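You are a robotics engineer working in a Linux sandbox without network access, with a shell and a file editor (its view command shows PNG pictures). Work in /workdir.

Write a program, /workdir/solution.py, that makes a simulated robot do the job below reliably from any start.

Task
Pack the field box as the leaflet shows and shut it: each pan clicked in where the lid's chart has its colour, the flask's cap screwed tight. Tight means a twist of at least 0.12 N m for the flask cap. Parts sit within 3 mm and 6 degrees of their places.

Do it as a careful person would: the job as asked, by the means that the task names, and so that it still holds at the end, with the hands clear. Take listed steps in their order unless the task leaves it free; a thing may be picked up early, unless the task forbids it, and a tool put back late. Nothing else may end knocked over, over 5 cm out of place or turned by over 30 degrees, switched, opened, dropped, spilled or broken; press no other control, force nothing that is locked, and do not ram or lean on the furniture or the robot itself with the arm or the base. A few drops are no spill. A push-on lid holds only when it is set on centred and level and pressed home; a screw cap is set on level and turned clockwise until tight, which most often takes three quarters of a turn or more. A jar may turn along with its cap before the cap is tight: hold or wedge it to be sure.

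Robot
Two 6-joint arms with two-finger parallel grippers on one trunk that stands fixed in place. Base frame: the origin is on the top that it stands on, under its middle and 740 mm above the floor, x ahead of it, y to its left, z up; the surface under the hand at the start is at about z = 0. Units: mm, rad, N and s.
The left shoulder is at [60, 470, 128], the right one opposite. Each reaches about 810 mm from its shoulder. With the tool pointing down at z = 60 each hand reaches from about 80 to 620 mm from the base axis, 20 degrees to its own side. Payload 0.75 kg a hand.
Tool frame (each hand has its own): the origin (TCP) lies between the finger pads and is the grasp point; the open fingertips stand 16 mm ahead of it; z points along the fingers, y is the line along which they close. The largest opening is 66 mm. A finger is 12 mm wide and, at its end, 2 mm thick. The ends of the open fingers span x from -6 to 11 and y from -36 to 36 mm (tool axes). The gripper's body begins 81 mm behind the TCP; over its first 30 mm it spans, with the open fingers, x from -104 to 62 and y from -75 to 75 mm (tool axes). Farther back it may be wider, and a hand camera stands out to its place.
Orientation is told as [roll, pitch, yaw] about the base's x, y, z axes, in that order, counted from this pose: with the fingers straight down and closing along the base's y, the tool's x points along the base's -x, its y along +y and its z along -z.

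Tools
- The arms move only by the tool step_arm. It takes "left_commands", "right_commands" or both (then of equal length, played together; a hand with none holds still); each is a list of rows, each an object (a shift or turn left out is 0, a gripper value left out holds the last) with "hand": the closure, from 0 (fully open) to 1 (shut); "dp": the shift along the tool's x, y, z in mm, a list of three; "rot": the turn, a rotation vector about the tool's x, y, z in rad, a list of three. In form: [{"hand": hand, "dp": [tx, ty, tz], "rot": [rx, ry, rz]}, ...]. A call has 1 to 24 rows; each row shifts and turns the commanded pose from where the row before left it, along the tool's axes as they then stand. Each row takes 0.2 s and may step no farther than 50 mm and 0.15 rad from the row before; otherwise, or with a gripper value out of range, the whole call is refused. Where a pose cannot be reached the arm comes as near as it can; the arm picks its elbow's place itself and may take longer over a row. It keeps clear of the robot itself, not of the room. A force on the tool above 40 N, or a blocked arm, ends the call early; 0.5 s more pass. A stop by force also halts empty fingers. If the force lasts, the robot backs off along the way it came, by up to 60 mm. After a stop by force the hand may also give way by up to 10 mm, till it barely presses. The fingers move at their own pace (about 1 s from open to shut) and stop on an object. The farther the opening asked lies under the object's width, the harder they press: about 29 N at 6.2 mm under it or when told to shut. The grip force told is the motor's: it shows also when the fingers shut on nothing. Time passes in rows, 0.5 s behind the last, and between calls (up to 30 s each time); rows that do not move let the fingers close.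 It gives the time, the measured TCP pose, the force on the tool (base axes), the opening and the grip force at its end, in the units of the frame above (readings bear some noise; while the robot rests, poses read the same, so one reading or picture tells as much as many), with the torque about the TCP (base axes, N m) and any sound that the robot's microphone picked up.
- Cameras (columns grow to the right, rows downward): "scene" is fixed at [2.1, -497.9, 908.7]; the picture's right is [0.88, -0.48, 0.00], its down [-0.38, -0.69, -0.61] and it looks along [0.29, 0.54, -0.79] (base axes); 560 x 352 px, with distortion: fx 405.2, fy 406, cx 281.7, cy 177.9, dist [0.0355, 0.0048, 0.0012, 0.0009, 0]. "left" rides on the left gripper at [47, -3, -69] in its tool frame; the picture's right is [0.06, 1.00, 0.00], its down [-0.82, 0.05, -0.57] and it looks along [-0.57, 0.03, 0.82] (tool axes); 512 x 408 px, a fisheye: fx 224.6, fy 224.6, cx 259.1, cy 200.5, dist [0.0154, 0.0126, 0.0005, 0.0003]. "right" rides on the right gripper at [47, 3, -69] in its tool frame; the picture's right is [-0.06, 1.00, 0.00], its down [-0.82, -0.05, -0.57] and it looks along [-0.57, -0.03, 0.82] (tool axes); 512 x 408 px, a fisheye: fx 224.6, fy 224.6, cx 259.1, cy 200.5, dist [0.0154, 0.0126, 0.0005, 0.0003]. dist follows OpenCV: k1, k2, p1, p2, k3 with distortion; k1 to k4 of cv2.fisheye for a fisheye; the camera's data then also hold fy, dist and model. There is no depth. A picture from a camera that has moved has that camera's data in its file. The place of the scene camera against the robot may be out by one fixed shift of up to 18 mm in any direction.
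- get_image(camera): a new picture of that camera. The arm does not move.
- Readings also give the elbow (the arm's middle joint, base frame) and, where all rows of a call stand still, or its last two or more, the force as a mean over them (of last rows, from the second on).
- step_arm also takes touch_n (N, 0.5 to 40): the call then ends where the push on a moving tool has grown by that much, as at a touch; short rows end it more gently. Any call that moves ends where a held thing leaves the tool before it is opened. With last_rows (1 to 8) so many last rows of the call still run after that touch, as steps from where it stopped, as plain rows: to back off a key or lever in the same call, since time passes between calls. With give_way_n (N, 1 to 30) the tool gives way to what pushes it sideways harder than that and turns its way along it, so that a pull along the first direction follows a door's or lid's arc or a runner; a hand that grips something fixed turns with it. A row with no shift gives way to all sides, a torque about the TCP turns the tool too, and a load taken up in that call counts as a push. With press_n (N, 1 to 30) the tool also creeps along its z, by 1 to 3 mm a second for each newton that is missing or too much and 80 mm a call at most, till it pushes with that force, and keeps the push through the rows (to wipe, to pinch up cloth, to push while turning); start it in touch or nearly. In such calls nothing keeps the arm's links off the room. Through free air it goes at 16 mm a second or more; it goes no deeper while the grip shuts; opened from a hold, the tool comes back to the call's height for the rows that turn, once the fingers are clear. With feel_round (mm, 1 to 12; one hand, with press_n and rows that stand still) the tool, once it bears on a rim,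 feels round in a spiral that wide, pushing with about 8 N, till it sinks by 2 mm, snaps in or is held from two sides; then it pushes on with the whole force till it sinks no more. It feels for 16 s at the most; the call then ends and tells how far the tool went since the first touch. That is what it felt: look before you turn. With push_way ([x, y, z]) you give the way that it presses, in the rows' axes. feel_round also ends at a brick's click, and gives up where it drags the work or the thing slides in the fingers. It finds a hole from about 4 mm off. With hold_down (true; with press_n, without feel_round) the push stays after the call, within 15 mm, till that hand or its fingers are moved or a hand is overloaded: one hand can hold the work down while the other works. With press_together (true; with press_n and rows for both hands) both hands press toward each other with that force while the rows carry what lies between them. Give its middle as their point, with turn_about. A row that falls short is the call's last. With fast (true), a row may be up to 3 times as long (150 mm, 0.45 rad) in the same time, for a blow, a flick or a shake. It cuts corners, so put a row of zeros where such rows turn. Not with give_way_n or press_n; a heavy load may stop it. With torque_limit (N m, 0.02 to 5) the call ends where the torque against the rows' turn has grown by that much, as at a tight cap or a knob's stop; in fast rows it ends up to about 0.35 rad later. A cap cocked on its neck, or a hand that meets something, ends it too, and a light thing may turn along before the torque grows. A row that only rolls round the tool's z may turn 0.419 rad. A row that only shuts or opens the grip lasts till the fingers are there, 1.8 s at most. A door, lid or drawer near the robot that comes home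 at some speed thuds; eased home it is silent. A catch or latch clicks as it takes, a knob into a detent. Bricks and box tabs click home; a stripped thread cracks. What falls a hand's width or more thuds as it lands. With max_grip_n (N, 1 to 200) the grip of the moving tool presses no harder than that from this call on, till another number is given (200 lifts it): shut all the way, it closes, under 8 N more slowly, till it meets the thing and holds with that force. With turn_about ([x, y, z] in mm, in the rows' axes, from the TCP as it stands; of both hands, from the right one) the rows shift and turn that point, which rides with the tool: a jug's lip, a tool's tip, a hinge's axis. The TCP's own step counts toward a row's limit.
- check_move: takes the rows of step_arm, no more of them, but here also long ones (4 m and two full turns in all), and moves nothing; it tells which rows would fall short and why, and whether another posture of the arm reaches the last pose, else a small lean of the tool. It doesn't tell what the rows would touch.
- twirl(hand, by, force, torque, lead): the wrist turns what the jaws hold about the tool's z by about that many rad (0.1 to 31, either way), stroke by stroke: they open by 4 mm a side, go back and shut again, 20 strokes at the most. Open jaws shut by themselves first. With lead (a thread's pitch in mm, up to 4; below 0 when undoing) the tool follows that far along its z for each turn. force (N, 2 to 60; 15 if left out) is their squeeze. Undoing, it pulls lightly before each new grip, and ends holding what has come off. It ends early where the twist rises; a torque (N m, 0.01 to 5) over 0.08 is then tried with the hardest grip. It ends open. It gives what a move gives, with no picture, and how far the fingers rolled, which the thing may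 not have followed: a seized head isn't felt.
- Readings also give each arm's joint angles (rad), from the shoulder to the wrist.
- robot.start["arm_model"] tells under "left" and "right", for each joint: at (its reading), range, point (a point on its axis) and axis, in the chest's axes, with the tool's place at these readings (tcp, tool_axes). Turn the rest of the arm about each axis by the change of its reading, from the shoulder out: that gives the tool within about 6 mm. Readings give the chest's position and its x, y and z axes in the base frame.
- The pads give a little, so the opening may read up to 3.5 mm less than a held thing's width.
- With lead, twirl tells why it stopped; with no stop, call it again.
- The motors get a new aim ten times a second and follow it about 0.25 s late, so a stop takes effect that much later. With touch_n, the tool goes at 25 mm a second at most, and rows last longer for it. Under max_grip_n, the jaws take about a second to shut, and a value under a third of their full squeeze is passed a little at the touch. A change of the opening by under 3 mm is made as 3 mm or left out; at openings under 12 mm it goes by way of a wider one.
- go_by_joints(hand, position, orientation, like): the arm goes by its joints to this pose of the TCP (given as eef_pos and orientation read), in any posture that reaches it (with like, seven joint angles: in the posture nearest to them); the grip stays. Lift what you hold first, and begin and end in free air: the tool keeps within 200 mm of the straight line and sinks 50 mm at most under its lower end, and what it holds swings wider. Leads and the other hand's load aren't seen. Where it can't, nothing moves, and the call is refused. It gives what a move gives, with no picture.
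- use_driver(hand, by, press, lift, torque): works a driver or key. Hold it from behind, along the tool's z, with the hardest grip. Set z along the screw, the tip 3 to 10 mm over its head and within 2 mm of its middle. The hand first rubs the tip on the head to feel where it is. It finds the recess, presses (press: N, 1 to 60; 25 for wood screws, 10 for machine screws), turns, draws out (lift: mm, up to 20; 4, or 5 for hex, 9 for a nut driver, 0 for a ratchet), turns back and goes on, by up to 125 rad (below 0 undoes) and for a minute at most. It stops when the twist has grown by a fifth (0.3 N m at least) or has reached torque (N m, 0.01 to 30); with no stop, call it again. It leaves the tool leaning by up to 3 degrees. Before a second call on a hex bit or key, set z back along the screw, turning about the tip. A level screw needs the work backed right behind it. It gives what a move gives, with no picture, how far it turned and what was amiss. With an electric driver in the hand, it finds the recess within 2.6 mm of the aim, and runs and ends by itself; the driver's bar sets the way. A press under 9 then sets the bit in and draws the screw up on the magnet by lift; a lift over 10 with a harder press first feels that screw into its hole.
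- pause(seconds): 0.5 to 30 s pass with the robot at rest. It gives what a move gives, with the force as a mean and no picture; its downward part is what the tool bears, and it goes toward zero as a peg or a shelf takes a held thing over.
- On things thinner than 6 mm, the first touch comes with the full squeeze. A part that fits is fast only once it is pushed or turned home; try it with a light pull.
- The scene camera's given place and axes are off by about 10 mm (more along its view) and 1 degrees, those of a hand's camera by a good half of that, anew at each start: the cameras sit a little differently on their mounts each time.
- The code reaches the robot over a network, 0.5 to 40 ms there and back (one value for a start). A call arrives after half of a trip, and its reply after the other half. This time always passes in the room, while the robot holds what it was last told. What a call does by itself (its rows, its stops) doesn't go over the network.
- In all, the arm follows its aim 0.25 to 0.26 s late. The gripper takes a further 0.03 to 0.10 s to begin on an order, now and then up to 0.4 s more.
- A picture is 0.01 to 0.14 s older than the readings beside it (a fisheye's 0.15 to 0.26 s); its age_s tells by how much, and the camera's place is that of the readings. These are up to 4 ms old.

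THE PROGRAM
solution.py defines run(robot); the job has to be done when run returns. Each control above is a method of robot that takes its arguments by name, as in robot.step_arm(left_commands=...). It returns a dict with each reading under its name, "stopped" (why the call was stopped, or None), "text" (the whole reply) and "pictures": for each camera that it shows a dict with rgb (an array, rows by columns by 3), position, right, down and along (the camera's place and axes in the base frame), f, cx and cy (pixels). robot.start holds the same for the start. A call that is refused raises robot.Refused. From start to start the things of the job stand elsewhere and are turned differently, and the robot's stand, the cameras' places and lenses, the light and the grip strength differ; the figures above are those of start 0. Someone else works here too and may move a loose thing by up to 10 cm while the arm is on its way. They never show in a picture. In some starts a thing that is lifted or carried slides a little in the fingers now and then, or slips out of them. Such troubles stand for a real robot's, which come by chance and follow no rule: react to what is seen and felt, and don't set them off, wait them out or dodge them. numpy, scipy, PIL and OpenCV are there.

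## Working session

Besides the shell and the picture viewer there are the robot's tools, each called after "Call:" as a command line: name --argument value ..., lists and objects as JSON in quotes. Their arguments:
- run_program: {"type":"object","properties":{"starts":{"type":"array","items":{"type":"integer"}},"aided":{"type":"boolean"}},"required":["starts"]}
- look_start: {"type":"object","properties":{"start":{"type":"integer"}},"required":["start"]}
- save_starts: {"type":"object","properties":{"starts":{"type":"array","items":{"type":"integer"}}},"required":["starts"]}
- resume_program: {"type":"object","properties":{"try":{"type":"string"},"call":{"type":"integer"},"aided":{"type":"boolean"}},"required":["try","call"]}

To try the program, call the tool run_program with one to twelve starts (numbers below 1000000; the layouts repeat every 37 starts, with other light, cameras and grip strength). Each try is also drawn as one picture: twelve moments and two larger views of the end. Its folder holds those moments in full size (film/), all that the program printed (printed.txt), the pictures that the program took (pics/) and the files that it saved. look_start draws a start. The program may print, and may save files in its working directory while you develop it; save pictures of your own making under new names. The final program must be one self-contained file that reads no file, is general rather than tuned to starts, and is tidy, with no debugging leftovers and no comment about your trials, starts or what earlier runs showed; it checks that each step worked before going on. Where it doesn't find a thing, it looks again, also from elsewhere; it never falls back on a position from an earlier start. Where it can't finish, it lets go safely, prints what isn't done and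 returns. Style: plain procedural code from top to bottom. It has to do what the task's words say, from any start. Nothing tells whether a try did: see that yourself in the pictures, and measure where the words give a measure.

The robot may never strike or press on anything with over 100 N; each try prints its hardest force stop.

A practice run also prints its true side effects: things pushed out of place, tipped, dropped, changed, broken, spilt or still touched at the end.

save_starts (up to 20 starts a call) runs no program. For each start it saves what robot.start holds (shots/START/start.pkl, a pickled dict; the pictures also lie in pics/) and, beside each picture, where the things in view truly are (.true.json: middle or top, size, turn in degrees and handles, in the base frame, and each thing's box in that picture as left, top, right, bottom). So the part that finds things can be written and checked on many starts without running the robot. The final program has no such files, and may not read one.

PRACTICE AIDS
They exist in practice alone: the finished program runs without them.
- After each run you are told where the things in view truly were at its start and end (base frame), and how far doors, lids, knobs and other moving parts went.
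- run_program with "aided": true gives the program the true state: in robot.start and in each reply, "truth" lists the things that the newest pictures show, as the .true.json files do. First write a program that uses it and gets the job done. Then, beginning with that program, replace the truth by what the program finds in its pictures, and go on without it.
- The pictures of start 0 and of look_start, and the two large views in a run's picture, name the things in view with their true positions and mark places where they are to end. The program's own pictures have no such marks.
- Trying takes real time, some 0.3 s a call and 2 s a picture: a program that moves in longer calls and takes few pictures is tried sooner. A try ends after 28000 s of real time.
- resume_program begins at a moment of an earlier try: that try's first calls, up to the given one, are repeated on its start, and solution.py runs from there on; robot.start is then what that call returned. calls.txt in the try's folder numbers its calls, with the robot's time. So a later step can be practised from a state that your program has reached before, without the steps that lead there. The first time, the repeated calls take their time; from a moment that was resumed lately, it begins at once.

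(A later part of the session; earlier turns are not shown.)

View /workdir/tmp/o.png

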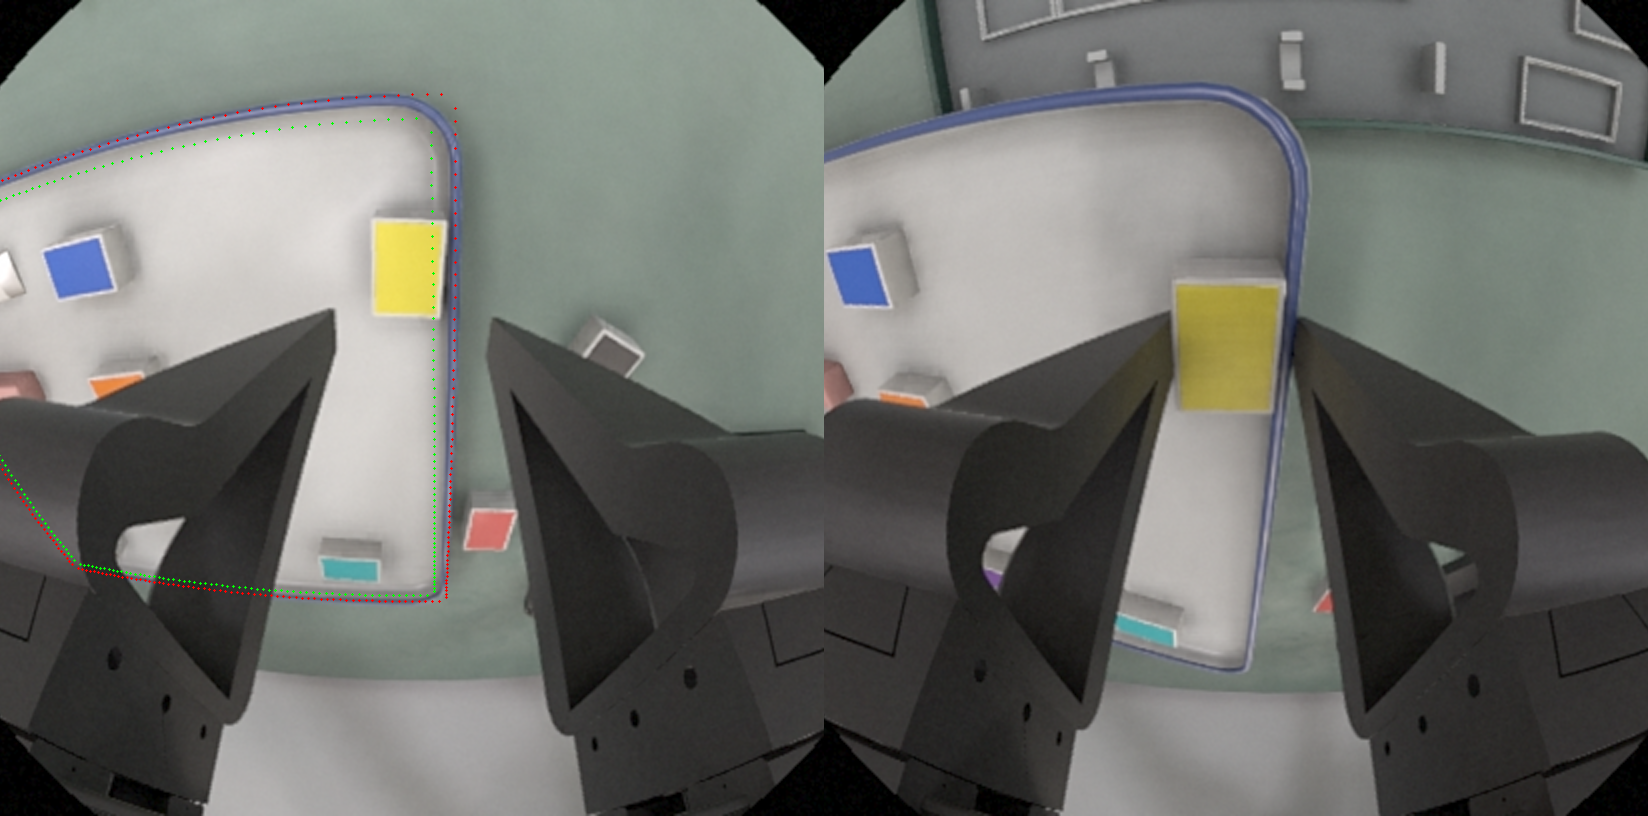

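```bash
cd /workdir && wc -l src/*.py && cat src/a_math.py src/a_parts.py src/c_plan.py
```

```text
  297 src/a_math.py
  214 src/a_parts.py
  438 src/b_vision.py
  266 src/c_plan.py
  205 src/d_motion.py
  137 src/e_survey.py
  286 src/f_handle.py
  156 src/g_close.py
  106 src/h_job.py
 2105 total
"""Pack the field box as its leaflet shows and shut it.

Lengths are in mm and angles in rad. A pose is a 4x4 matrix. The box's frame has
its origin on the table under the box's middle, x to the right as seen from the
front and y toward the hinge. A part's frame has its origin under the part's
middle and x along its length.
"""
import contextlib
import functools
import itertools
import operator

import cv2
import numpy as np
from scipy.ndimage import gaussian_filter1d, map_coordinates
from scipy.optimize import linear_sum_assignment
from scipy.spatial.transform import Rotation

inv = np.linalg.inv
norm = np.linalg.norm
first = operator.itemgetter(0)
PI = np.pi
HANDS = ("left", "right")

# Everything that the program learns while it runs.
W = {}


class Trouble(Exception):
    """A step did not work."""


# ---------------------------------------------------------------- geometry

def rot_x(a):
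    c, s = np.cos(a), np.sin(a)
    return np.array([[1, 0, 0], [0, c, -s], [0, s, c]])


def rot_y(a):
    c, s = np.cos(a), np.sin(a)
    return np.array([[c, 0, s], [0, 1, 0], [-s, 0, c]])


def rot_z(a):
    c, s = np.cos(a), np.sin(a)
    return np.array([[c, -s, 0], [s, c, 0], [0, 0, 1]])


def pose(R=None, t=(0, 0, 0)):
    T = np.eye(4)
    if R is not None:
        T[:3, :3] = R
    T[:3, 3] = t
    return T


def flat(x, y, yaw, z=0.0):
    return pose(rot_z(yaw), (x, y, z))


def turn_of(R):
    return Rotation.from_matrix(R).as_rotvec()


def turned(v):
    return cv2.Rodrigues(np.asarray(v, float))[0]


def from_vector(x):
    return pose(turned(x[3:6]), x[:3])


def to_vector(T):
    return np.r_[T[:3, 3], turn_of(T[:3, :3])]


def apply(T, points):
    return np.asarray(points, float) @ T[:3, :3].T + T[:3, 3]


def shifted(T, d):
    return pose(T[:3, :3], T[:3, 3] + d)


def raised(T, dz):
    return shifted(T, np.array([0, 0, dz]))


def yaw_of(T):
    return np.arctan2(T[1, 0], T[0, 0])


def tilt_of(T):
    return np.arccos(np.clip(abs(T[2, 2]), 0, 1))


def wrap(a, period=2 * PI):
    return (a + period / 2) % period - period / 2


def unit(v):
    return v / (norm(v, axis=-1, keepdims=True) + 1e-12)


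def solve(residuals, x, prior, scale, rounds=4):
    """Robust Gauss-Newton fit. `prior` holds the spreads of x about zero.

    Returns x and its information matrix without the prior.
    """
    x = np.array(x, float)
    prior = np.asarray(prior, float)
    for _ in range(rounds):
        r = residuals(x)
        J = np.stack([(residuals(x + d) - r) / d.sum() for d in np.diag(prior * 1e-4)], 1)
        weight = 1 / (scale ** 2 + r ** 2)
        info = J.T @ (J * weight[:, None])
        x -= np.linalg.solve(info + np.diag(prior ** -2), J.T @ (r * weight) + x / prior ** 2)
    return x, info


# -------------------------------------------------------------- kinematics

SHOULDER = {"left": np.array([60, 470, 127.9]), "right": np.array([60, -470, 127.9])}
DOWN = np.diag([-1.0, 1, -1])
UPPER_ARM, CRANK = np.hypot(59.55, 300), np.arctan2(59.55, 300)
FOREARM, WRIST_TO_TCP, TCP_TO_TIP = 300.0, 199.7, 16.0
TIP = pose(t=(0, 0, TCP_TO_TIP))
JOINT_LOW = np.array([-2.9, -1.7, 0.36, -2.6, 0.25, -2.9])
JOINT_HIGH = np.array([2.9, 1.18, 3.0, 2.6, 2.1, 2.9])


def arm_points(shoulder, q):
    """The elbow, the wrist and the pose of the fingertips' middle."""
    R = rot_z(q[0]) @ rot_y(q[1])
    elbow = shoulder + R @ [59.55, 0, 300]
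    R = R @ rot_y(q[2])
    wrist = elbow + R[:, 2] * FOREARM
    R = R @ rot_z(q[3]) @ rot_y(q[4]) @ rot_z(q[5])
    return elbow, wrist, pose(R, wrist + R[:, 2] * (WRIST_TO_TCP + TCP_TO_TIP))


def forward(shoulder, q):
    return arm_points(shoulder, q)[2]


def backward(shoulder, T):
    """The joint angles, elbow up, that put the fingertips at T."""
    w = T[:3, 3] - (WRIST_TO_TCP + TCP_TO_TIP) * T[:3, 2] - shoulder
    swing = np.arctan2(w[1], w[0])
    cosine = (w @ w - UPPER_ARM ** 2 - FOREARM ** 2) / (2 * UPPER_ARM * FOREARM)
    bend = np.arccos(np.clip(cosine, -1, 1))
    lean = np.arctan2(np.hypot(w[0], w[1]), w[2]) - np.arctan2(
        FOREARM * np.sin(bend), UPPER_ARM + FOREARM * np.cos(bend))
    M = (rot_z(swing) @ rot_y(lean + bend)).T @ T[:3, :3]
    return np.array([swing, lean - CRANK, bend + CRANK, np.arctan2(M[1, 2], M[0, 2]),
                     np.arccos(np.clip(M[2, 2], -1, 1)), np.arctan2(M[2, 1], -M[2, 0])])


def read_pose(hand, reply):
    R = Rotation.from_euler("xyz", reply[hand + "_orientation"]).as_matrix() @ DOWN
    return pose(R, reply[hand + "_eef_pos"]) @ TIP


def read_joints(hand, reply):
    return backward(SHOULDER[hand], read_pose(hand, reply))


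# W["state"] holds what the pictures have taught: for each arm its true joint angles
# minus their readings and the shift of its shoulder, then the box's x, y and yaw.
ARM_SPREAD = [0.025, 0.02, 0.025, 0.05, 0.04, 0.05, 6, 6, 2]


def offsets(hand, state=None):
    return (W["state"] if state is None else state)[9 * HANDS.index(hand):][:6]


def shoulder_of(hand, state=None):
    return SHOULDER[hand] + (W["state"] if state is None else state)[9 * HANDS.index(hand) + 6:][:3]


def box_pose(state=None):
    return flat(*(W["state"] if state is None else state)[18:])


def pose_at(hand, q):
    return forward(shoulder_of(hand), q)


def joints_for(hand, T):
    return backward(shoulder_of(hand), T)


def joints(hand):
    return read_joints(hand, W["reply"]) + offsets(hand)


def tips(hand):
    return pose_at(hand, joints(hand))


# ----------------------------------------------------------------- cameras

def project(lens, points):
    """Pixels of points given in a fisheye camera's frame."""
    k = lens["dist"]
    x, y, z = points[..., 0], points[..., 1], points[..., 2]
    r = np.hypot(x, y) + 1e-9
    a = np.arctan2(r, z)
    s = a * a
    gain = a * (1 + s * (k[0] + s * (k[1] + s * (k[2] + s * k[3])))) / r
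    return np.stack([lens["cx"] + lens["f"] * gain * x, lens["cy"] + lens["fy"] * gain * y], -1)


def sample(image, pixels):
    """Bilinear samples of a float image at an array of pixels."""
    at = [pixels[..., 1], pixels[..., 0]]
    if image.ndim == 2:
        return map_coordinates(image, at, order=1, mode="nearest")
    return np.stack([sample(image[..., c], pixels) for c in range(image.shape[2])], -1)


def along(a, b, count):
    """Marks spread over a line. A mark is a point and the line's direction there."""
    a, b = np.array(a, float), np.array(b, float)
    points = a + (b - a) * ((np.arange(count) + 0.5) / count)[:, None]
    return np.c_[points, np.tile(unit(b - a), (count, 1))]


def outline(x0, x1, y0, y1, z, spacing, corner=2.0):
    """Marks on a level rectangle, anticlockwise."""
    marks = []
    corners = np.array([[x0, y0, z], [x1, y0, z], [x1, y1, z], [x0, y1, z]], float)
    for a, b in zip(corners, np.roll(corners, -1, 0)):
        inset = corner * unit(b - a)
        marks.append(along(a + inset, b - inset, max(2, int(norm(b - a) / spacing))))
    return np.vstack(marks)


def ring(x, y, z, radius, count):
    """Marks on a level circle, anticlockwise."""
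    a = np.arange(count) * 2 * PI / count
    return np.c_[x + radius * np.cos(a), y + radius * np.sin(a), 0 * a + z, -np.sin(a), np.cos(a), 0 * a]


def silhouette(points, eye, spacing=3.0):
    """Marks on the outline that a convex body shows to the eye, anticlockwise."""
    axis = unit(points.mean(0) - eye)
    right = unit(np.cross(axis, np.eye(3)[abs(axis).argmin()]))
    seen = (points - eye) @ np.c_[right, np.cross(axis, right), axis]
    hull = points[cv2.convexHull((seen[:, :2] / seen[:, 2:]).astype(np.float32),
                                 clockwise=True, returnPoints=False)[:, 0]]
    sides = np.roll(hull, -1, 0) - hull
    ends = np.cumsum(norm(sides, axis=1))
    way = np.arange(spacing / 2, ends[-1], spacing)
    k = np.searchsorted(ends, way)
    return np.c_[hull[k] + sides[k] - unit(sides[k]) * (ends[k] - way)[:, None], unit(sides[k])]


def moved(T, marks):
    return np.c_[apply(T, marks[:, :3]), marks[:, 3:] @ T[:3, :3].T]


def line_pixels(lens, marks):
    """Pixels of marks given in the camera's frame, and the normals to their right."""
    pixels = project(lens, marks[:, :3])
    d = unit(project(lens, marks[:, :3] + 0.3 * marks[:, 3:]) - pixels)
    return pixels, np.c_[-d[:, 1], d[:, 0]]


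def line_errors(lens, marks, found):
    pixels, normals = line_pixels(lens, marks)
    return ((found - pixels) * normals).sum(1)


def trace(lens, image, marks, reach, ridge=False):
    """Looks up to `reach` mm to either side of each mark for a bright ridge or a rising edge.

    Returns the pixels found and their contrast.
    """
    pixels, normals = line_pixels(lens, marks)
    scale = lens["f"] / norm(marks[:, :3], axis=1, keepdims=True)
    across, lengthwise = normals * scale, normals[:, ::-1] * [1, -1] * scale
    steps = np.arange(-reach - 4, reach + 4.01, 0.2)
    line = pixels[:, None] + steps[None, :, None] * across[:, None]
    profile = np.mean([sample(image, line + s * lengthwise[:, None]) for s in (-2, -1, 0, 1, 2)], 0)
    sigma = 5 * max(1.1 if ridge else 0.4, 1 / np.median(scale))
    if ridge:
        response = -gaussian_filter1d(profile - profile.mean(1, keepdims=True), sigma, order=2) * sigma ** 2
    else:
        response = gaussian_filter1d(profile, sigma, order=1) * sigma
    before, middle, after = response[:, :-2], response[:, 1:-1], response[:, 2:]
    peak = (middle >= before) & (middle > after) & (abs(steps[1:-1]) <= reach)
    k = np.where(peak, middle, -np.inf).argmax(1)
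    a, b, c = (r[np.arange(len(k)), k] for r in (before, middle, after))
    offset = steps[k + 1] + 0.1 * np.clip((a - c) / (a - 2 * b + c - 1e-9), -1, 1)
    return pixels + offset[:, None] * across, np.where(peak.any(1), b, 0)


# -------------------------------------------------------------- the things

def grid(x0, x1, y0, y1, z0=0, z1=0, spacing=1.0):
    """Points that fill a block."""
    axes = [np.linspace(a, b, int(np.ceil((b - a) / spacing)) + 1) for a, b in ((x0, x1), (y0, y1), (z0, z1))]
    return np.stack(np.meshgrid(*axes), -1).reshape(-1, 3)


def rounded_block(length, width, height, radius):
    ball = unit(grid(-1, 1, -1, 1, -1, 1, 0.7)) * radius
    corners = np.array(list(itertools.product((-1, 1), repeat=3))) * (np.array([length, width, height]) / 2 - radius)
    return (corners[:, None] + ball).reshape(-1, 3) + [0, 0, height / 2]


def rod(sections, z):
    """A round body along x, from (x, radius) sections."""
    return np.vstack([ring(0, 0, x, radius, 24)[:, [2, 0, 1]] + [0, 0, z] for x, radius in sections])


def blob(length, width, x=0.0, gap=2.0):
    """A pattern: points inside a rectangle, and points round it."""
    around = grid(-length / 2 - gap - 5, length / 2 + gap + 5, -width / 2 - gap - 5, width / 2 + gap + 5)
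    around = around[(abs(around[:, :2]) > [length / 2 + gap, width / 2 + gap]).any(1)]
    return grid(1 - length / 2, length / 2 - 1, 1 - width / 2, width / 2 - 1) + [x, 0, 0], around + [x, 0, 0]


def lines(marks):
    """Points all along the lines that marks stand for."""
    return np.vstack([marks[:, :3] + k * marks[:, 3:] for k in range(-4, 5)])


def sides(a, b, count):
    """Marks on a line and on its mirror image across the x axis."""
    mirror = np.array([1, -1, 1])
    return np.vstack([along(a, b, count), along(mirror * b, mirror * a, count)])


def tube_ring(x, width, height):
    """Marks round the tube, which lies with its cap a little up."""
    points = apply(pose(rot_y(-0.12), (0, 0, 6.2)), ring(0, 0, 0, 1, 24)[:, [2, 0, 1]] * [0, width, height] + [x, 0, 0])
    return np.c_[points, unit(np.roll(points, -1, 0) - np.roll(points, 1, 0))]


def rib_marks():
    """The middle lines of the ribs round the box's sockets."""
    marks = []
    edges = np.array([-112.8, -86.7, -59.7, -32.7, -5.7, 20.4])
    for near, far in ((22.6, 57.7), (-27.7, 7.4)):
        marks += [along((x, near + 3, 7), (x, far - 3, 7), 4) for x in edges]
        marks += [along((a + 3, y, 7), (b - 3, y, 7), 3) for a, b in zip(edges, edges[1:]) for y in (near, far)]
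    for socket in ((42.9, 69.2, -13.4, 65.6, 8.5), (84.1, 124.4, -28.5, 3.9, 8.5),
                   (62.9, 107.1, -65.3, -43.3, 8.3), (81.1, 127.9, 18.9, 65.7, 11)):
        marks.append(outline(*socket, 8, 3))
    return np.vstack(marks)


BACKWARD = np.array([1, 1, 1, -1, -1, -1])
RIBS = rib_marks()
WALL_FEET = outline(-130.3, 130.3, -70, 70, 5, 10, 4) * BACKWARD
WELL_RIMS = np.vstack([outline(-65, 65, -25, 25, 11, 6, 3)] + [along((x, -22, 11), (x, 22, 11), 8) for x in (-22, 22)])
WELL_WALLS = np.vstack([outline(x - 18.5, x + 18.5, -22.5, 22.5, 11, 6, 3) for x in (-44, 0, 44)])
WELL_ENDS = np.vstack([along((x + 20 * s, -21 * s, 11), (x + 20 * s, 21 * s, 11), 7) for x in (-44, 0, 44) for s in (1, -1)])
TUBE = [tube_ring(*size) for size in ((-28, 10.65, 2.4), (5.9, 8.8, 5.8), (13.8, 7.85, 5.9),
                                      (22.6, 6.6, 6.6), (22.6, 5.5, 5.5), (35.5, 5.5, 5.5))]
FLOOR, TRAY_FLOOR, LID_OPEN = 5.0, 4.0, np.radians(107.4)
TRAY_HALF = np.array([134, 124])
PAN_SOCKETS = [flat(-100.2 + 27 * i, y, PI / 2, FLOOR) for y in (40.15, -10.15) for i in range(5)]
CHART = np.array([[-88.4 + 44.2 * i, y, 27.1] for y in (-101.35, -48.75) for i in range(5)])
PATCHES = np.vstack([outline(x - 15.45, x + 15.45, y - 19.45, y + 19.45, z, 7) for x, y, z in CHART]) * BACKWARD
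LID_DEPTH, REST_HEIGHT, CLEAR_OF_RIBS = 31.0, 8.5, 10.0
# The cap's height on the flask when it is set on and when it is tight, and its thread.
CAP_ON, CAP_DOWN, PITCH = 22.5, 18.0, 3.0

# A colour is a hue in degrees with the ranges of its saturation and of its brightness against white.
BLACK, WHITE = (None, (0, 0.17), (0, 0.52)), (None, (0, 0.17), (0.7, 9))
PAINTS = {"lemon": (55, (0.3, 1), (0.7, 9)), "tangerine": (20, (0.45, 1), (0.88, 9)),
          "vermilion": (0, (0.46, 1), (0.6, 9)), "opera": (-30, (0.25, 1), (0.6, 9)),
          "mauve": (-89, (0.28, 1), (0.3, 9)), "azure": (-132, (0.35, 1), (0.4, 9)),
          "lagoon": (-177, (0.42, 1), (0.4, 9)), "leaf green": (116, (0.33, 1), (0.3, 9)),
          "earth brown": (19, (0.25, 1), (0.25, 0.88)), "black": BLACK}
TRAY_RIM = (-135, (0.15, 1), (0.15, 1.1))

# size: length, width, height.  turns: in how many ways round it is the same.
# colour, pattern, level: what it is searched by, and at what height.  trim: further colours and patterns.
# body: a convex body of that colour.  edges, ridges: lines on it.  These are fitted.
# repeats: shifts and turns by which these nearly meet themselves.
# badge: points of another colour, which tell it from its likes and the one end from the other.
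# grips: (axis along which the fingers close, place along x, opening, cost).
# askew: further grips, with the angle by which they turn the part as they close.
# hold: the height of the fingertips above its bottom.  squeeze: the grip force.
< truncated lines 401-482 >
... was, and where to look for it first."""
    W["loose"].pop(name, None)
    W["boxed"].pop(name, None)
    W["hints"][name] = np.array(near[:2])


def same_way_round(name, T, like):
    """Of the poses in which a part looks the same, the one turned most like another."""
    turns = PARTS[name]["turns"]
    return min((T @ flat(0, 0, 2 * PI * k / turns) for k in range(turns)),
               key=lambda X: abs(wrap(yaw_of(X) - yaw_of(like))))


def levelled(T):
    return flat(*T[:2, 3], yaw_of(T), T[2, 3])


def furniture():
    """The table and what stands round the work."""
    here, (x, y) = np.eye(4), TRAY_HALF
    solids = [solid("table", here, -500, 900, -900, 900, -50, 0), solid("pole", here, -60, 60, -60, 60, 0, 900)]
    for base in (flat(*shoulder_of(hand)[:2], k * PI / 4) for hand in HANDS for k in range(4)):
        solids += [solid("base", base, -102, 102, -42, 42, 0, 70), solid("base", base, -74, 74, -31, 31, 0, 190)]
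    for T in W["trays"]:
        solids += [solid("tray", T, *block, 0, 12) for block in (
            (-x, x, -y, 7 - y), (-x, x, y - 7, y), (-x, 7 - x, -y, y), (x - 7, x, -y, y))]
    if W["trays"]:
        corners = apply(max(W["trays"], key=lambda T: T[1, 3]), grid(-x, x, -y, y, spacing=999))
        near, far = corners.min(0), corners.max(0)
        solids += [solid("leaflet", pose(rot_y(0.52), (far[0] + 16, near[1], 0)), 0, 300, -440, 115, -50, 320),
                   solid("wall", here, -500, 900, far[1] + 140, 900, 0, 900)]
    if W["rests"] is not None:
        solids += [solid("rests", W["rests"], k - 5, k + 5, -13, 13, -REST_HEIGHT, 5) for k in (-30, 30)]
    return solids


def support(point):
    """The height of the table, tray or box at a point."""
    if W["lid"] is not None and (abs(apply(inv(box_pose()), point)[:2]) < [130, 70]).all():
        return FLOOR
    return TRAY_FLOOR * any((abs(apply(inv(T), point)[:2]) < TRAY_HALF).all() for T in W["trays"])


# ---------------------------------------------------------------- planning

OPEN_WIDTH, PAD_MIDDLE, REACH, RELAY_COST = 66.0, 3.5, 599.0, 7.0
EXITS = np.vstack([[0, 0, 35], ring(0, 0, 30, 30, 8)[:, :3], ring(0, 0, 20, 55, 8)[:, :3]])


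def shell(x0, x1, y0, y1, z0, z1, spacing=14):
    points = grid(x0, x1, y0, y1, z0, z1, spacing)
    return points[(np.isclose(points, [x0, y0, z0]) | np.isclose(points, [x1, y1, z1])).any(1)]


HAND_BODY = np.vstack([shell(-20, 20, -76, 76, -113, -88), grid(-20, 20, -76, 76, -88, -88, 8), shell(38, 62, -16, 16, -108, -80),
                       shell(-116, -58, -21, 21, -155, -108), shell(-58, 25, -30, 30, -150, -113, 20),
                       shell(-35, 35, -35, 35, -240, -150, 24)])
# Heights and radii of the zone round an arm's base that the robot does not send the hand into.
KEEP_OUT = ([0, 35, 70, 110], [77, 115, 117, 75])


@functools.lru_cache(maxsize=64)
def hand_points(opening):
    """Points on the fingers and the gripper's body, in the frame of the fingertips."""
    points = [HAND_BODY]
    for h in (0, 3, 7, 12, 18, 25, 33, 42, 52, 63, 75):
        k = min(h, 63)
        rim = grid(-1 - 0.4 * k, 9.5 + 0.35 * k, opening / 2 + 0.09 * k, opening / 2 + 2 + 0.43 * k, -h, -h, 5 + h / 4)
        points += [rim, rim * [1, -1, 1]]
    return np.vstack(points)


def obstacles(skip=()):
    """All that an arm has to keep clear of, but for the things named."""
    solids, box = furniture(), box_pose()
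    if W["lid"] is not None:
        solids += [(name, T, half + 3) for name, T, half in lid_solids()]
        solids += [solid("floor", box, -133, 133, -73, 73, 0, 7)]
        solids += [solid("box", box, *block) for block in (
            (-133, 133, -73, -70, 0, 13), (-133, 133, 70, 78, 0, 15), (-133, -130, -73, 73, 0, 13),
            (130, 133, -73, 73, 0, 13), (25, 31, 11.5, 17.5, 0, 31), (-123.5, -117.5, 11.5, 17.5, 0, 31),
            (25, 28, -61, -44, 0, 17), (-119, -116, -61, -44, 0, 17),
            (-20.5, -14.5, -61.5, -43.5, 0, 16), (-76.5, -70.5, -61.5, -43.5, 0, 16))]
    for name in [*W["loose"], *W["boxed"]]:
        solids += part_solids(name, place_of(name))
    return [s for s in solids if s[0] not in skip]


def distances(cloud, solids):
    """How near each point is to a solid, up to 40 mm."""
    least = np.full(len(cloud), 40.0)
    low, high = cloud.min(0), cloud.max(0)
    for _, T, half in solids:
        extent = abs(T[:3, :3]) @ half + 40
        if (T[:3, 3] + extent > low).all() and (T[:3, 3] - extent < high).all():
            outside = abs((cloud - T[:3, 3]) @ T[:3, :3]) - half
            least = np.minimum(least, norm(np.maximum(outside, 0), axis=1) + np.minimum(outside.max(1), 0))
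    return least


def room_at_base(hand, q, points):
    """How far points of the hand, where the robot reckons them to be, are outside that zone."""
    cloud = apply(forward(SHOULDER[hand], q - offsets(hand)), points)
    radii = norm((cloud - SHOULDER[hand])[:, :2], axis=1)
    return (radii - np.interp(cloud[:, 2], *KEEP_OUT)).min() - W[hand]["shy"]


def clearances(hand, angles, points, solids):
    """For each set of joint angles, how near the points on the hand and the forearm come to a solid."""
    rooms = []
    for q in angles:
        elbow, wrist, T = arm_points(shoulder_of(hand), q)
        cloud = np.vstack([apply(T, points), np.linspace(elbow, wrist, 12) - [0, 0, 28]])
        low = cloud[:, 2] < T[2, 3] + 45
        rooms.append(min(room_at_base(hand, q, points),
                         *(distances(half, solids).min() for half in (cloud[low], cloud[~low]) if len(half))))
    return np.array(rooms)


def stretch(hand, T):
    return norm(apply(T, [0, 0, -WRIST_TO_TCP - TCP_TO_TIP]) - shoulder_of(hand))


def within_limits(hand, q):
    return np.clip(q, JOINT_LOW + offsets(hand), JOINT_HIGH + offsets(hand))


def within_reach(hand, T):
    q = joints_for(hand, T)
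    return stretch(hand, T) < REACH and (q == within_limits(hand, q)).all()


def part_points(name):
    x, y, z = np.array(PARTS[name]["size"]) / [2, 2, 1]
    return shell(-x, x, -y, y, 0, z, 11)


def rise_of(name):
    """How far the hand goes straight up from a part's place before it may go sideways."""
    part = PARTS[name]
    return max(part["entry"] + 8, part["size"][2] - part["hold"] + 5)


def way_out(hand, start, points, solids, room=6):
    """How awkward it is to get from a tight pose to a roomy one, and that pose."""
    best = (np.inf, None)
    for shift in EXITS:
        way = [shifted(start, share * shift) for share in (0.3, 0.65, 1)]
        if within_reach(hand, way[-1]):
            rooms = clearances(hand, [joints_for(hand, P) for P in way], points, solids)
            lack = max(0, *([min(room, 6), 10, 18] - rooms))
            if rooms.min() > min(0, room):
                best = min(best, (lack ** 2 / 30 + norm(shift[:2]) / 200, way[-1]), key=first)
            if lack == 0:
                break
    return best


def way_in(hand, name, T, G, opening, solids):
    """How awkward it is to come down to a part at T with the grip G, and the roomy pose to come from."""
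    poses = [raised(T @ G, share * rise_of(name)) for share in (0.05, 0.5, 1)]
    if not all(within_reach(hand, P) for P in poses):
        return np.inf, None
    points = hand_points(opening)
    room = clearances(hand, [joints_for(hand, P) for P in poses], points, solids).min()
    if room < -2.5:
        return np.inf, None
    cost, gate = way_out(hand, poses[-1], np.vstack([points, apply(inv(G), part_points(name))]), solids, room)
    cost += max(0, 6 - room) ** 2 / 8 + 6 * max(0, 0.5 - room)
    return cost + (max(0, stretch(hand, poses[0]) - 560) / 22) ** 2, gate


@functools.lru_cache(maxsize=None)
def grips_of(name):
    """The ways to hold a part, the plainest first.

    G is the pose of the fingertips in the part's frame and `across` the part's width between them.
    They come down at `start` to a width of `span`; where that is askew, the part turns as they close.
    """
    part, grips = PARTS[name], []
    for (axis, place, across, cost, skew), lean, roll, lift in itertools.product(
            [(*grip, 0) for grip in part["grips"]] + part.get("askew", []),
            np.radians([0, 10, -10, 20, -20, 30, -30, 37, -37]), np.radians([0, 15, -15]), (0, 3)):
        if roll and (across > 20 or abs(lean) > 0.4) or (roll or lift) and (skew or name == "brush"):
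            continue
        height = part["hold"] + lift + 4 * abs(np.sin(lean)) + abs(np.sin(roll)) * (across / 2 - 2)
        cost += (lean / 0.25) ** 2 + (roll / 0.15) ** 2 + lift * (2 if name == "tube" else 1)
        span = min(OPEN_WIDTH - 9, round(across / np.cos(skew) + 20 * abs(np.tan(skew))))
        for yaw in np.arange(0, 2 * PI, PI / 6 if name == "cap" else PI) + (1 - axis) * PI / 2:
            G, start = (pose(rot_z(yaw + more) @ DOWN @ rot_x(roll) @ rot_y(lean), (place, 0, height))
                        @ pose(t=(-PAD_MIDDLE, 0, 0)) for more in (0, skew))
            grips.append({"cost": cost, "G": G, "across": across, "start": start, "span": span})
    return sorted(grips, key=lambda grip: grip["cost"])


def seats_of(name):
    """The poses in the box's frame in which a part is rightly packed."""
    turns = PARTS[name]["turns"]
    return [W["seats"][name] @ flat(0, 0, 2 * PI * k / turns) for k in range(turns)]


def round_part(name):
    """The obstacles to taking or putting a part: all but itself and what it lies on."""
    under = {"brush": ["rests"], "cap": ["flask"] if "flask" in W["boxed"] else []}
    return obstacles([name, "table", "floor"] + under.get(name, []))


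def wrist_cost(hand, a, b):
    return 0.15 * abs(joints_for(hand, a)[5] - joints_for(hand, b)[5])


def best_seat(hand, name, G, across, start, solids):
    """The cost and the seat of the best way to pack a part that is held with the grip G."""
    return min(((way_in(hand, name, box_pose() @ seat, G, across + 5, solids)[0]
                 + wrist_cost(hand, start, box_pose() @ seat @ G), seat) for seat in seats_of(name)), key=first)


def free_spots(name):
    """Poses in which a part can be laid down in the open, those between the arms first."""
    solids, points = obstacles((name, "table")), part_points(name)
    spots = sorted(grid(90, 450, -390, 390, spacing=30),
                   key=lambda p: max(norm(p[:2] - SHOULDER[hand][:2]) for hand in HANDS) + max(0, 160 - p[0]))
    for spot in spots:
        for yaw in np.arange(0, 2 * PI / min(2, PARTS[name]["turns"]), PI / 4):
            T = flat(*spot[:2], yaw, support(spot))
            if distances(apply(T, points), solids).min() > 14:
                yield T


def plan_move(name):
    """The hand to take a part with, the number of its grip, and the spot to lay it down on for a better grip.

    The spot is None if the part can go straight to its seat.
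    """
    def at_spot(cost, hand, index):
        return cost + way_in(hand, name, spot, grips[index]["G"], grips[index]["across"] + 9, solids)[0], hand, index

    T, solids, grips = place_of(name), round_part(name), grips_of(name)
    takes, puts, best = [], [], (np.inf,)
    for hand, (index, grip) in itertools.product(HANDS, enumerate(grips)):
        if grip["cost"] < best[0]:
            take = way_in(hand, name, T, grip["start"], grip["span"] + 9, solids)[0] + W["failed"].get((name, hand, index), 0)
            put = best_seat(hand, name, grip["G"], grip["across"], T @ grip["G"], solids)[0] if grip["cost"] < 7 else np.inf
            takes.append((grip["cost"] + take, hand, index))
            puts.append((grip["cost"] + put, hand, index))
            best = min(best, (grip["cost"] + take + put, hand, index, None), key=first)
    takes, puts = (sorted(way for way in ways if way[0] < np.inf)[:6] for ways in (takes, puts))
    direct = best  #dev
    for spot in itertools.islice(free_spots(name), 160 if takes and puts else 0):
        if best[0] < takes[0][0] + puts[0][0] + RELAY_COST + 1.5:
            break
        lay, lift = (min(at_spot(*way) for way in ways) for ways in (takes, puts))
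        best = min(best, (lay[0] + lift[0] + RELAY_COST, *lay[1:], spot), key=first)
    note("plan", name, best[0], direct[0], best[1:3], to_vector(grips[best[2]]["start"]) if best[0] < np.inf else None, best[-1] if best[-1] is None or best[0] == np.inf else best[-1][:3, 3])  #dev
    if best[0] == np.inf:
        mark_missing(name, T[:3, 3])
        raise Trouble("no arm can take the %s to its place" % name)
    return best[1:]


def between(hand, a, b, stride):
    """Joint angles evenly spaced from a to b, with the hand's places about `stride` apart."""
    way = max(norm(pose_at(hand, a)[:3, 3] - pose_at(hand, b)[:3, 3]), abs(b - a)[[0, 3, 4, 5]].max() * 320,
              abs(b - a)[[1, 2]].max() * 150)
    return list(np.linspace(a, b, int(way / stride) + 2)[1:])


def at_height(hand, q, height):
    """The joint angles with the fingertips raised to a height, drawn in if that is out of reach."""
    T = pose_at(hand, q)
    T = raised(T, max(0, height - T[2, 3]))
    inward = unit((shoulder_of(hand) - T[:3, 3]) * [1, 1, 0])
    while stretch(hand, T) > REACH - 4:
        T = shifted(T, 3 * inward)
    raised_angles = joints_for(hand, T)
    raised_angles[5] = q[5] + wrap(raised_angles[5] - q[5])
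    return within_limits(hand, raised_angles)


def find_path(hand, start, goal, points, solids):
    """Joint angles that lead from start to goal clear of the solids, as low as they can, or None."""
    def room_on(stops):
        path = [q for a, b in zip(stops, stops[1:]) for q in between(hand, a, b, 20)]
        places = np.array([pose_at(hand, q)[:3, 3] for q in path])
        wanted = np.minimum(20, np.min([room + 0.08 * norm(places - pose_at(hand, q)[:3, 3], axis=1) - 1.5
                                        for q, room in zip((start, goal), ends)], 0))
        return (clearances(hand, path, points, solids) - wanted).min()

    ends = np.minimum(20, clearances(hand, [start, goal], points, solids))
    routes = [[start, goal]]
    for height in (55, 80, 120, 165, 200, 240):
        a, b = at_height(hand, start, height), at_height(hand, goal, height)
        routes += [[start, a, b, goal], [start, a, np.r_[b[:5], a[5]], b, goal], [start, a, np.r_[a[:5], b[5]], b, goal]]
    generator = np.random.default_rng(0)
    for _ in range(60):
        a, b = (at_height(hand, q, generator.uniform(100, 260)) for q in (start, goal))
        a, b = (within_limits(hand, q + generator.normal(size=6) * [0.1, 0.1, 0.1, 0, 0.1, 0.4]) for q in (a, b))
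        routes.append([start, a, b, goal])
    best = (-np.inf, None)
    for stops in routes:
        best = max(best, (room_on(stops), stops), key=first)
        if best[0] >= 0:
            break
    note("path", [r is best[1] for r in routes].index(True), best[0], ends)  #dev
    if best[0] < -12:
        return None
    return [q for a, b in zip(best[1], best[1][1:]) if abs(a - b).max() > 1e-3 for q in between(hand, a, b, 40) + [b]]
```

```bash
cd /workdir && cat src/f_handle.py
```

```text
# ------------------------------------------------------- taking and putting

def look_for(view, name):
    """Looks for a part in a picture from close above it, and notes its pose. Returns whether it is seen."""
    T, part = place_of(name), PARTS[name]
    for reach, least in ((35, 0.6), (130, 0.75)):
        plan = map_of(view, T[:3, 3], reach + part["size"][0] / 2, T[2, 3] + part["level"])
        quality, found = find_part(view, plan, name, [(*T[:2, 3], yaw_of(T))])
        note("seen", name, quality, None if found is None else (found[:3, 3] - T[:3, 3], tilt_of(found) * 57.3), truth(name))  #dev
        if quality > least:
            W["loose"][name] = same_way_round(name, found, T)
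            return True
    return False


def close_in(hand, name, G):
    """Measures a part's pose anew from the hand that is to take it, once more if a finger hides it."""
    T, view = place_of(name), look(hand)
    if look_for(view, name):
        return
    if in_sight(view, camera_in(view), apply(T, part_points(name))).mean() < 0.7:
        move_to(hand, raised(T @ G, rise_of(name) + 3))
        if look_for(look(hand), name):
            return
    W["wrong"].setdefault(name, []).append(T[:2, 3])
    mark_missing(name, T[:3, 3])
    raise Trouble("the %s is not where it was" % name)


def grasp(hand, name, grip):
    """Takes a part and lifts it clear. Returns False if it has to be planned for anew."""
    start, span, across = grip["start"], grip["span"], grip["across"]
    call_on(hand)
    set_fingers(hand, span + 12, max_grip_n=PARTS[name]["squeeze"])
    travel(hand, way_in(hand, name, place_of(name), start, span + 9, round_part(name))[1])
    close_in(hand, name, start)
    T = place_of(name)
    gate = way_in(hand, name, T, start, span + 9, round_part(name))[1]
    above = raised(T @ start, rise_of(name))
    if (gate is None or min(norm((P - tips(hand))[:3, 3]) for P in (gate, above)) > 45
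            or norm(miss_of(tips(hand), above, (0, 0, 0))[3:]) > 0.5):
        return False
    settle(hand, above, 1.5)
    settle(hand, T @ start, 1.5, tries=2, headroom=0)
    if norm((tips(hand) - T @ start)[:3, 3]) > 4.5:
        raise Trouble("the fingers did not get round the %s" % name)
    set_fingers(hand, 0)
    note("closed", opening_of(hand), W["reply"][hand + "_gripper_force"])  #dev
    if not across - (12 if name == "sponge" else 5) < opening_of(hand) < (across + span) / 2 + 3:
        set_fingers(hand, span + 12)
        mark_missing(name, T[:3, 3])
        raise Trouble("the fingers did not close on the %s as they should" % name)
    H = inv(grip["G"])
    H[2, 3] = (inv(tips(hand)) @ T @ start @ H)[2, 3]
    W[hand].update(held=(name, H), anchor=None, across=max(across, opening_of(hand)))
    del W["loose"][name]
    back_off(hand, rise_of(name), round_part(name))
    return True


def see_held(hand, view):
    """Measures how the held part sits in the fingers, where it may have slid.

    Each fit starts from the first one in this hold, or from the first since it slid far.
    """
    name, H = W[hand]["held"]
    anchor = H if W[hand]["anchor"] is None else W[hand]["anchor"]
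    pitch = 0.005 if name in ("brush", "tube") else 0.03
    T, share = fit_part(view, name, tips_in(view) @ anchor, [3, 0.8, 1.5, 0.02, pitch, 0.03], (4, 2, 1), True, 0.1)
    if share < 0.6:
        for shift in ((0, 0, 0), (-7, 0, 0), (7, 0, 0), (0, 0, 6)):
            other = fit_part(view, name, tips_in(view) @ shifted(H, shift), [6, 0.8, 5, 0.02, 0.25, 0.04], (6, 3, 1.5), True)
            if other[1] > share + 0.1:
                (T, share), W[hand]["anchor"] = other, None
    note("held", share, to_vector(inv(H) @ inv(tips_in(view)) @ T) * DEG)  #dev
    if share < 0.35:
        raise Trouble("the %s cannot be made out in the fingers" % name)
    W[hand]["held"] = (name, inv(tips_in(view)) @ T)
    if W[hand]["anchor"] is None:
        W[hand]["anchor"] = W[hand]["held"][1]


def let_go(hand):
    """Opens the fingers a little. Returns the pose of the part that they held."""
    H = W[hand]["held"][1]
    W[hand]["held"] = None
    set_fingers(hand, W[hand]["across"] + 5)
    return tips(hand) @ H


def go_to_spot(hand, spots):
    """Carries the held part to over the first of the spots that the hand gets to with ease, and returns that."""
    name, H = W[hand]["held"]
    solids = round_part(name)
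    ways, again = itertools.tee((*way_in(hand, name, spot, inv(H), W[hand]["across"] + 9, solids), spot) for spot in spots)
    for most in (1, np.inf):
        for cost, gate, spot in ways if most == 1 else sorted(again, key=first):
            if cost < most and path_to(hand, gate) is not None:
                travel(hand, gate)
                return spot
    raise Trouble("there is no room to lay the %s down" % name)


def lay_down(hand, spots):
    """Lays the held part down on one of the spots."""
    name, spot = W[hand]["held"][0], go_to_spot(hand, spots)
    with contextlib.suppress(Trouble):
        see_held(hand, look(hand))
    H = W[hand]["held"][1]
    settle(hand, raised(spot @ inv(H), 7), 3, H[:3, 3], 1)
    lower(hand, raised(spot @ inv(H), -2), H[:3, 3])
    relax(hand)
    T = let_go(hand)
    W["loose"][name] = flat(*T[:2, 3], yaw_of(T), spot[2, 3])
    W["wrong"].pop(name, None)
    back_off(hand, rise_of(name), round_part(name))


def box_shift(before):
    """How far any corner of the box has moved since it had this x, y and yaw."""
    change = W["state"][18:] - before
    return norm(change[:2]) + 150 * abs(wrap(change[2]))


def box_stayed(hand):
    """Looks whether the box is still where it was, if it is in sight, and finds it again if it is not."""
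    view, before = look(hand), W["state"][18:]
    if count_of(box_features(view)) >= 45 and find_box(view) is None:
        locate_box(hand)
    return box_shift(before) < 10


def sight(hand):
    """Looks at the held part and the box. Returns the box's pose as this arm sees it, or None."""
    view = look(hand)
    see_held(hand, view)
    return find_box(view)


def seat_for(hand):
    """The seat for the held part, and the pose to come down to it from."""
    (name, H), across = W[hand]["held"], W[hand]["across"]
    cost, seat = best_seat(hand, name, inv(H), across, tips(hand), round_part(name))
    if cost == np.inf:
        raise Trouble("the %s cannot be put in as it is held" % name)
    return seat, way_in(hand, name, box_pose() @ seat, inv(H), across + 5, round_part(name))[1]


def bring(hand):
    """Carries the held part to just over its seat, with an eye on the box. Returns the seat."""
    for _ in range(4):
        travel(hand, seat_for(hand)[1], 125)
        if not box_stayed(hand):
            continue
        seat, gate = seat_for(hand)
        travel(hand, gate)
        before = W["state"][18:]
        box = sight(hand)
        if box is None:
            locate_box(hand)
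        elif box_shift(before) < 10:
            name, H = W[hand]["held"]
            move_to(hand, raised(box @ seat @ inv(H), rise_of(name)))
            entry = PARTS[name]["entry"]
            settle(hand, raised(box @ seat @ inv(H), entry + 4), 1.2, H[:3, 3], 3, dip=entry / 2 + 4)
            return seat
    raise Trouble("the box was not where it was expected")


def aim_at(hand, seat):
    """From a new picture, the pose that puts the held part on a seat, and the part's foot in the hand."""
    before = W["state"][18:]
    box = sight(hand)
    if box is None or box_shift(before) > 15:
        raise Trouble("the box was lost from sight")
    name, H = W[hand]["held"]
    note("hover", to_vector(inv(box @ seat) @ tips(hand) @ H) * DEG, (inv(H))[:3, 3], truth(name))  #dev
    return box @ seat @ inv(H), H[:3, 3]


def snapped(since):
    """Whether something has snapped in since so many sounds were heard, and has not popped out again."""
    sounds = [sound for sound in W["sounds"][since:] if any(word in sound for word in ("snap", "click", "pop"))]
    return bool(sounds) and sounds[-1].rfind("pop") < max(sounds[-1].rfind("snap"), sounds[-1].rfind("click"))


def press_home(hand, point, most):
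    """Pushes down harder and harder, until something snaps in or gives way. Returns whether it snapped."""
    since, start, stance = len(W["sounds"]), tips(hand), joints(hand)
    for _ in range(10):
        lack = most - force_on(hand)[2]
        if lack < 1 or miss_of(tips(hand), start, point)[2] < -3.5:
            break
        stopped = bear(hand, np.clip(lack, 4, 10), point, stance)
        note("  press", miss_of(tips(hand), start, point) * DEG, force_on(hand))  #dev
        if stopped or snapped(since):
            break
    relax(hand)
    return snapped(since)


def set_down(hand, seat):
    """Lowers the held part into its seat; a pan is pressed as hard as the grip holds it."""
    name, since = W[hand]["held"][0], len(W["sounds"])
    entry, tolerances = PARTS[name]["entry"], PARTS[name].get("tolerances", [2.2])
    for shift in ((0, 0), (0, 0), (0.8, 0.6), (-0.8, -0.6), (0.8, -0.6), (-0.8, 0.6), (0, 0)):
        goal, point = aim_at(hand, seat @ flat(*shift, 0))
        height = max(1, CLEAR_OF_RIBS - seat[2, 3] - inv(W[hand]["held"][1])[2, 3])
        settle(hand, raised(goal, entry + 2), 0.7, point, dip=entry / 2 + 2)
        lower(hand, raised(goal, height), point)
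        if name not in PANS:
            relax(hand)
        elif snapped(since) or press_home(hand, point, 27):
            return
        for tolerance in tolerances:
            goal, point = aim_at(hand, seat)
            miss = miss_of(tips(hand), goal, point)
            if miss[2] - height > max(1.5, entry / 2 - 1):
                break
            if norm(miss[:2]) < tolerance and abs(miss[5]) < (0.02 * tolerance if name == "tube" else 0.07):
                return
            if tolerance < tolerances[-1]:
                settle(hand, raised(goal, height + 0.5), 0.6, point, 3, 0)
        move_to(hand, raised(tips(hand), entry + 4 - miss[2]), learn=0)
    raise Trouble("the %s does not go into its place" % name)


def push_pan(hand, name, T):
    """Presses a pan that stands in its socket at T home with the shut fingertips."""
    top = pose(tips(hand)[:3, :3], apply(T, [0, 0, PARTS[name]["size"][2]])) @ pose(t=(-PAD_MIDDLE, 0, 0))
    move_to(hand, raised(top, 6), learn=0)
    set_fingers(hand, 0)
    settle(hand, raised(top, 4), 1.5, tries=2)
    lower(hand, raised(top, -4))
    press_home(hand, (PAD_MIDDLE, 0, 0), 38)


def sits(name, view, box, tolerance):
    """Whether a picture shows a packed part in its place, or None if it does not show that clearly."""
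    seat = same_way_round(name, W["seats"][name], W["boxed"][name])
    T, share = fit_part(view, name, box @ seat, [2, 2, 1, 0.02, 0.02, 0.1], (4, 2, 1))
    miss = to_vector(inv(box @ seat) @ T)
    note("after", name, share, miss * DEG, truth(name))  #dev
    if share < (0.7 if name == "insert" else 0.4) or norm(miss[:2]) > tolerance or abs(miss[5]) > 0.03 * tolerance:
        return False if share > 0.8 else None
    W["boxed"][name] = seat @ flat(*miss[:2], miss[5])
    return True


def check_seat(name, view, box, tolerance):
    """Whether a part is in its place, by this picture or a second one. If it is not, it counts as loose again."""
    seated = sits(name, view, box, tolerance)
    if seated is None:
        hand = nearest_hand(place_of(name)[:2, 3])
        set_fingers(hand, OPEN_WIDTH)
        seated = sits(name, *view_box(hand, *W["boxed"][name][:2, 3] * [1, 0.5] - [0, 25]), 3.0)
    if not seated:
        W["loose"][name] = box_pose() @ W["boxed"].pop(name)
        W["fallen"].add(name)
    return bool(seated)


def put_in(hand):
    """Sets the held part into its seat, lets go and backs off. Returns whether it sits there."""
    name, since = W[hand]["held"][0], len(W["sounds"])
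    seat = bring(hand)
    set_down(hand, seat)
    T = let_go(hand)
    W["loose"][name] = box_pose() @ seat
    W["wrong"].pop(name, None)
    if name in PANS and not snapped(since):
        push_pan(hand, name, T)
    back_off(hand, max(6, T[2, 3] + PARTS[name]["hold"] + rise_of(name) - tips(hand)[2, 3]), round_part(name))
    set_fingers(hand, W[hand]["across"] + 12)
    if name in PANS and not snapped(since):
        raise Trouble("the %s did not click in" % name)
    del W["loose"][name]
    W["boxed"][name] = seat
    view = look(hand)
    box = find_box(view)
    if box is None:
        view, box = view_box(hand, seat[0, 3], min(seat[1, 3], -20))
    if name in PANS: T, share = fit_part(view, name, box @ seat, [2, 2, 1, 0.02, 0.02, 0.1], (4, 2, 1)); note("after", name, share, to_vector(inv(box @ seat) @ T) * DEG, truth(name))  #dev
    return name in PANS or check_seat(name, view, box, 2.5)
```

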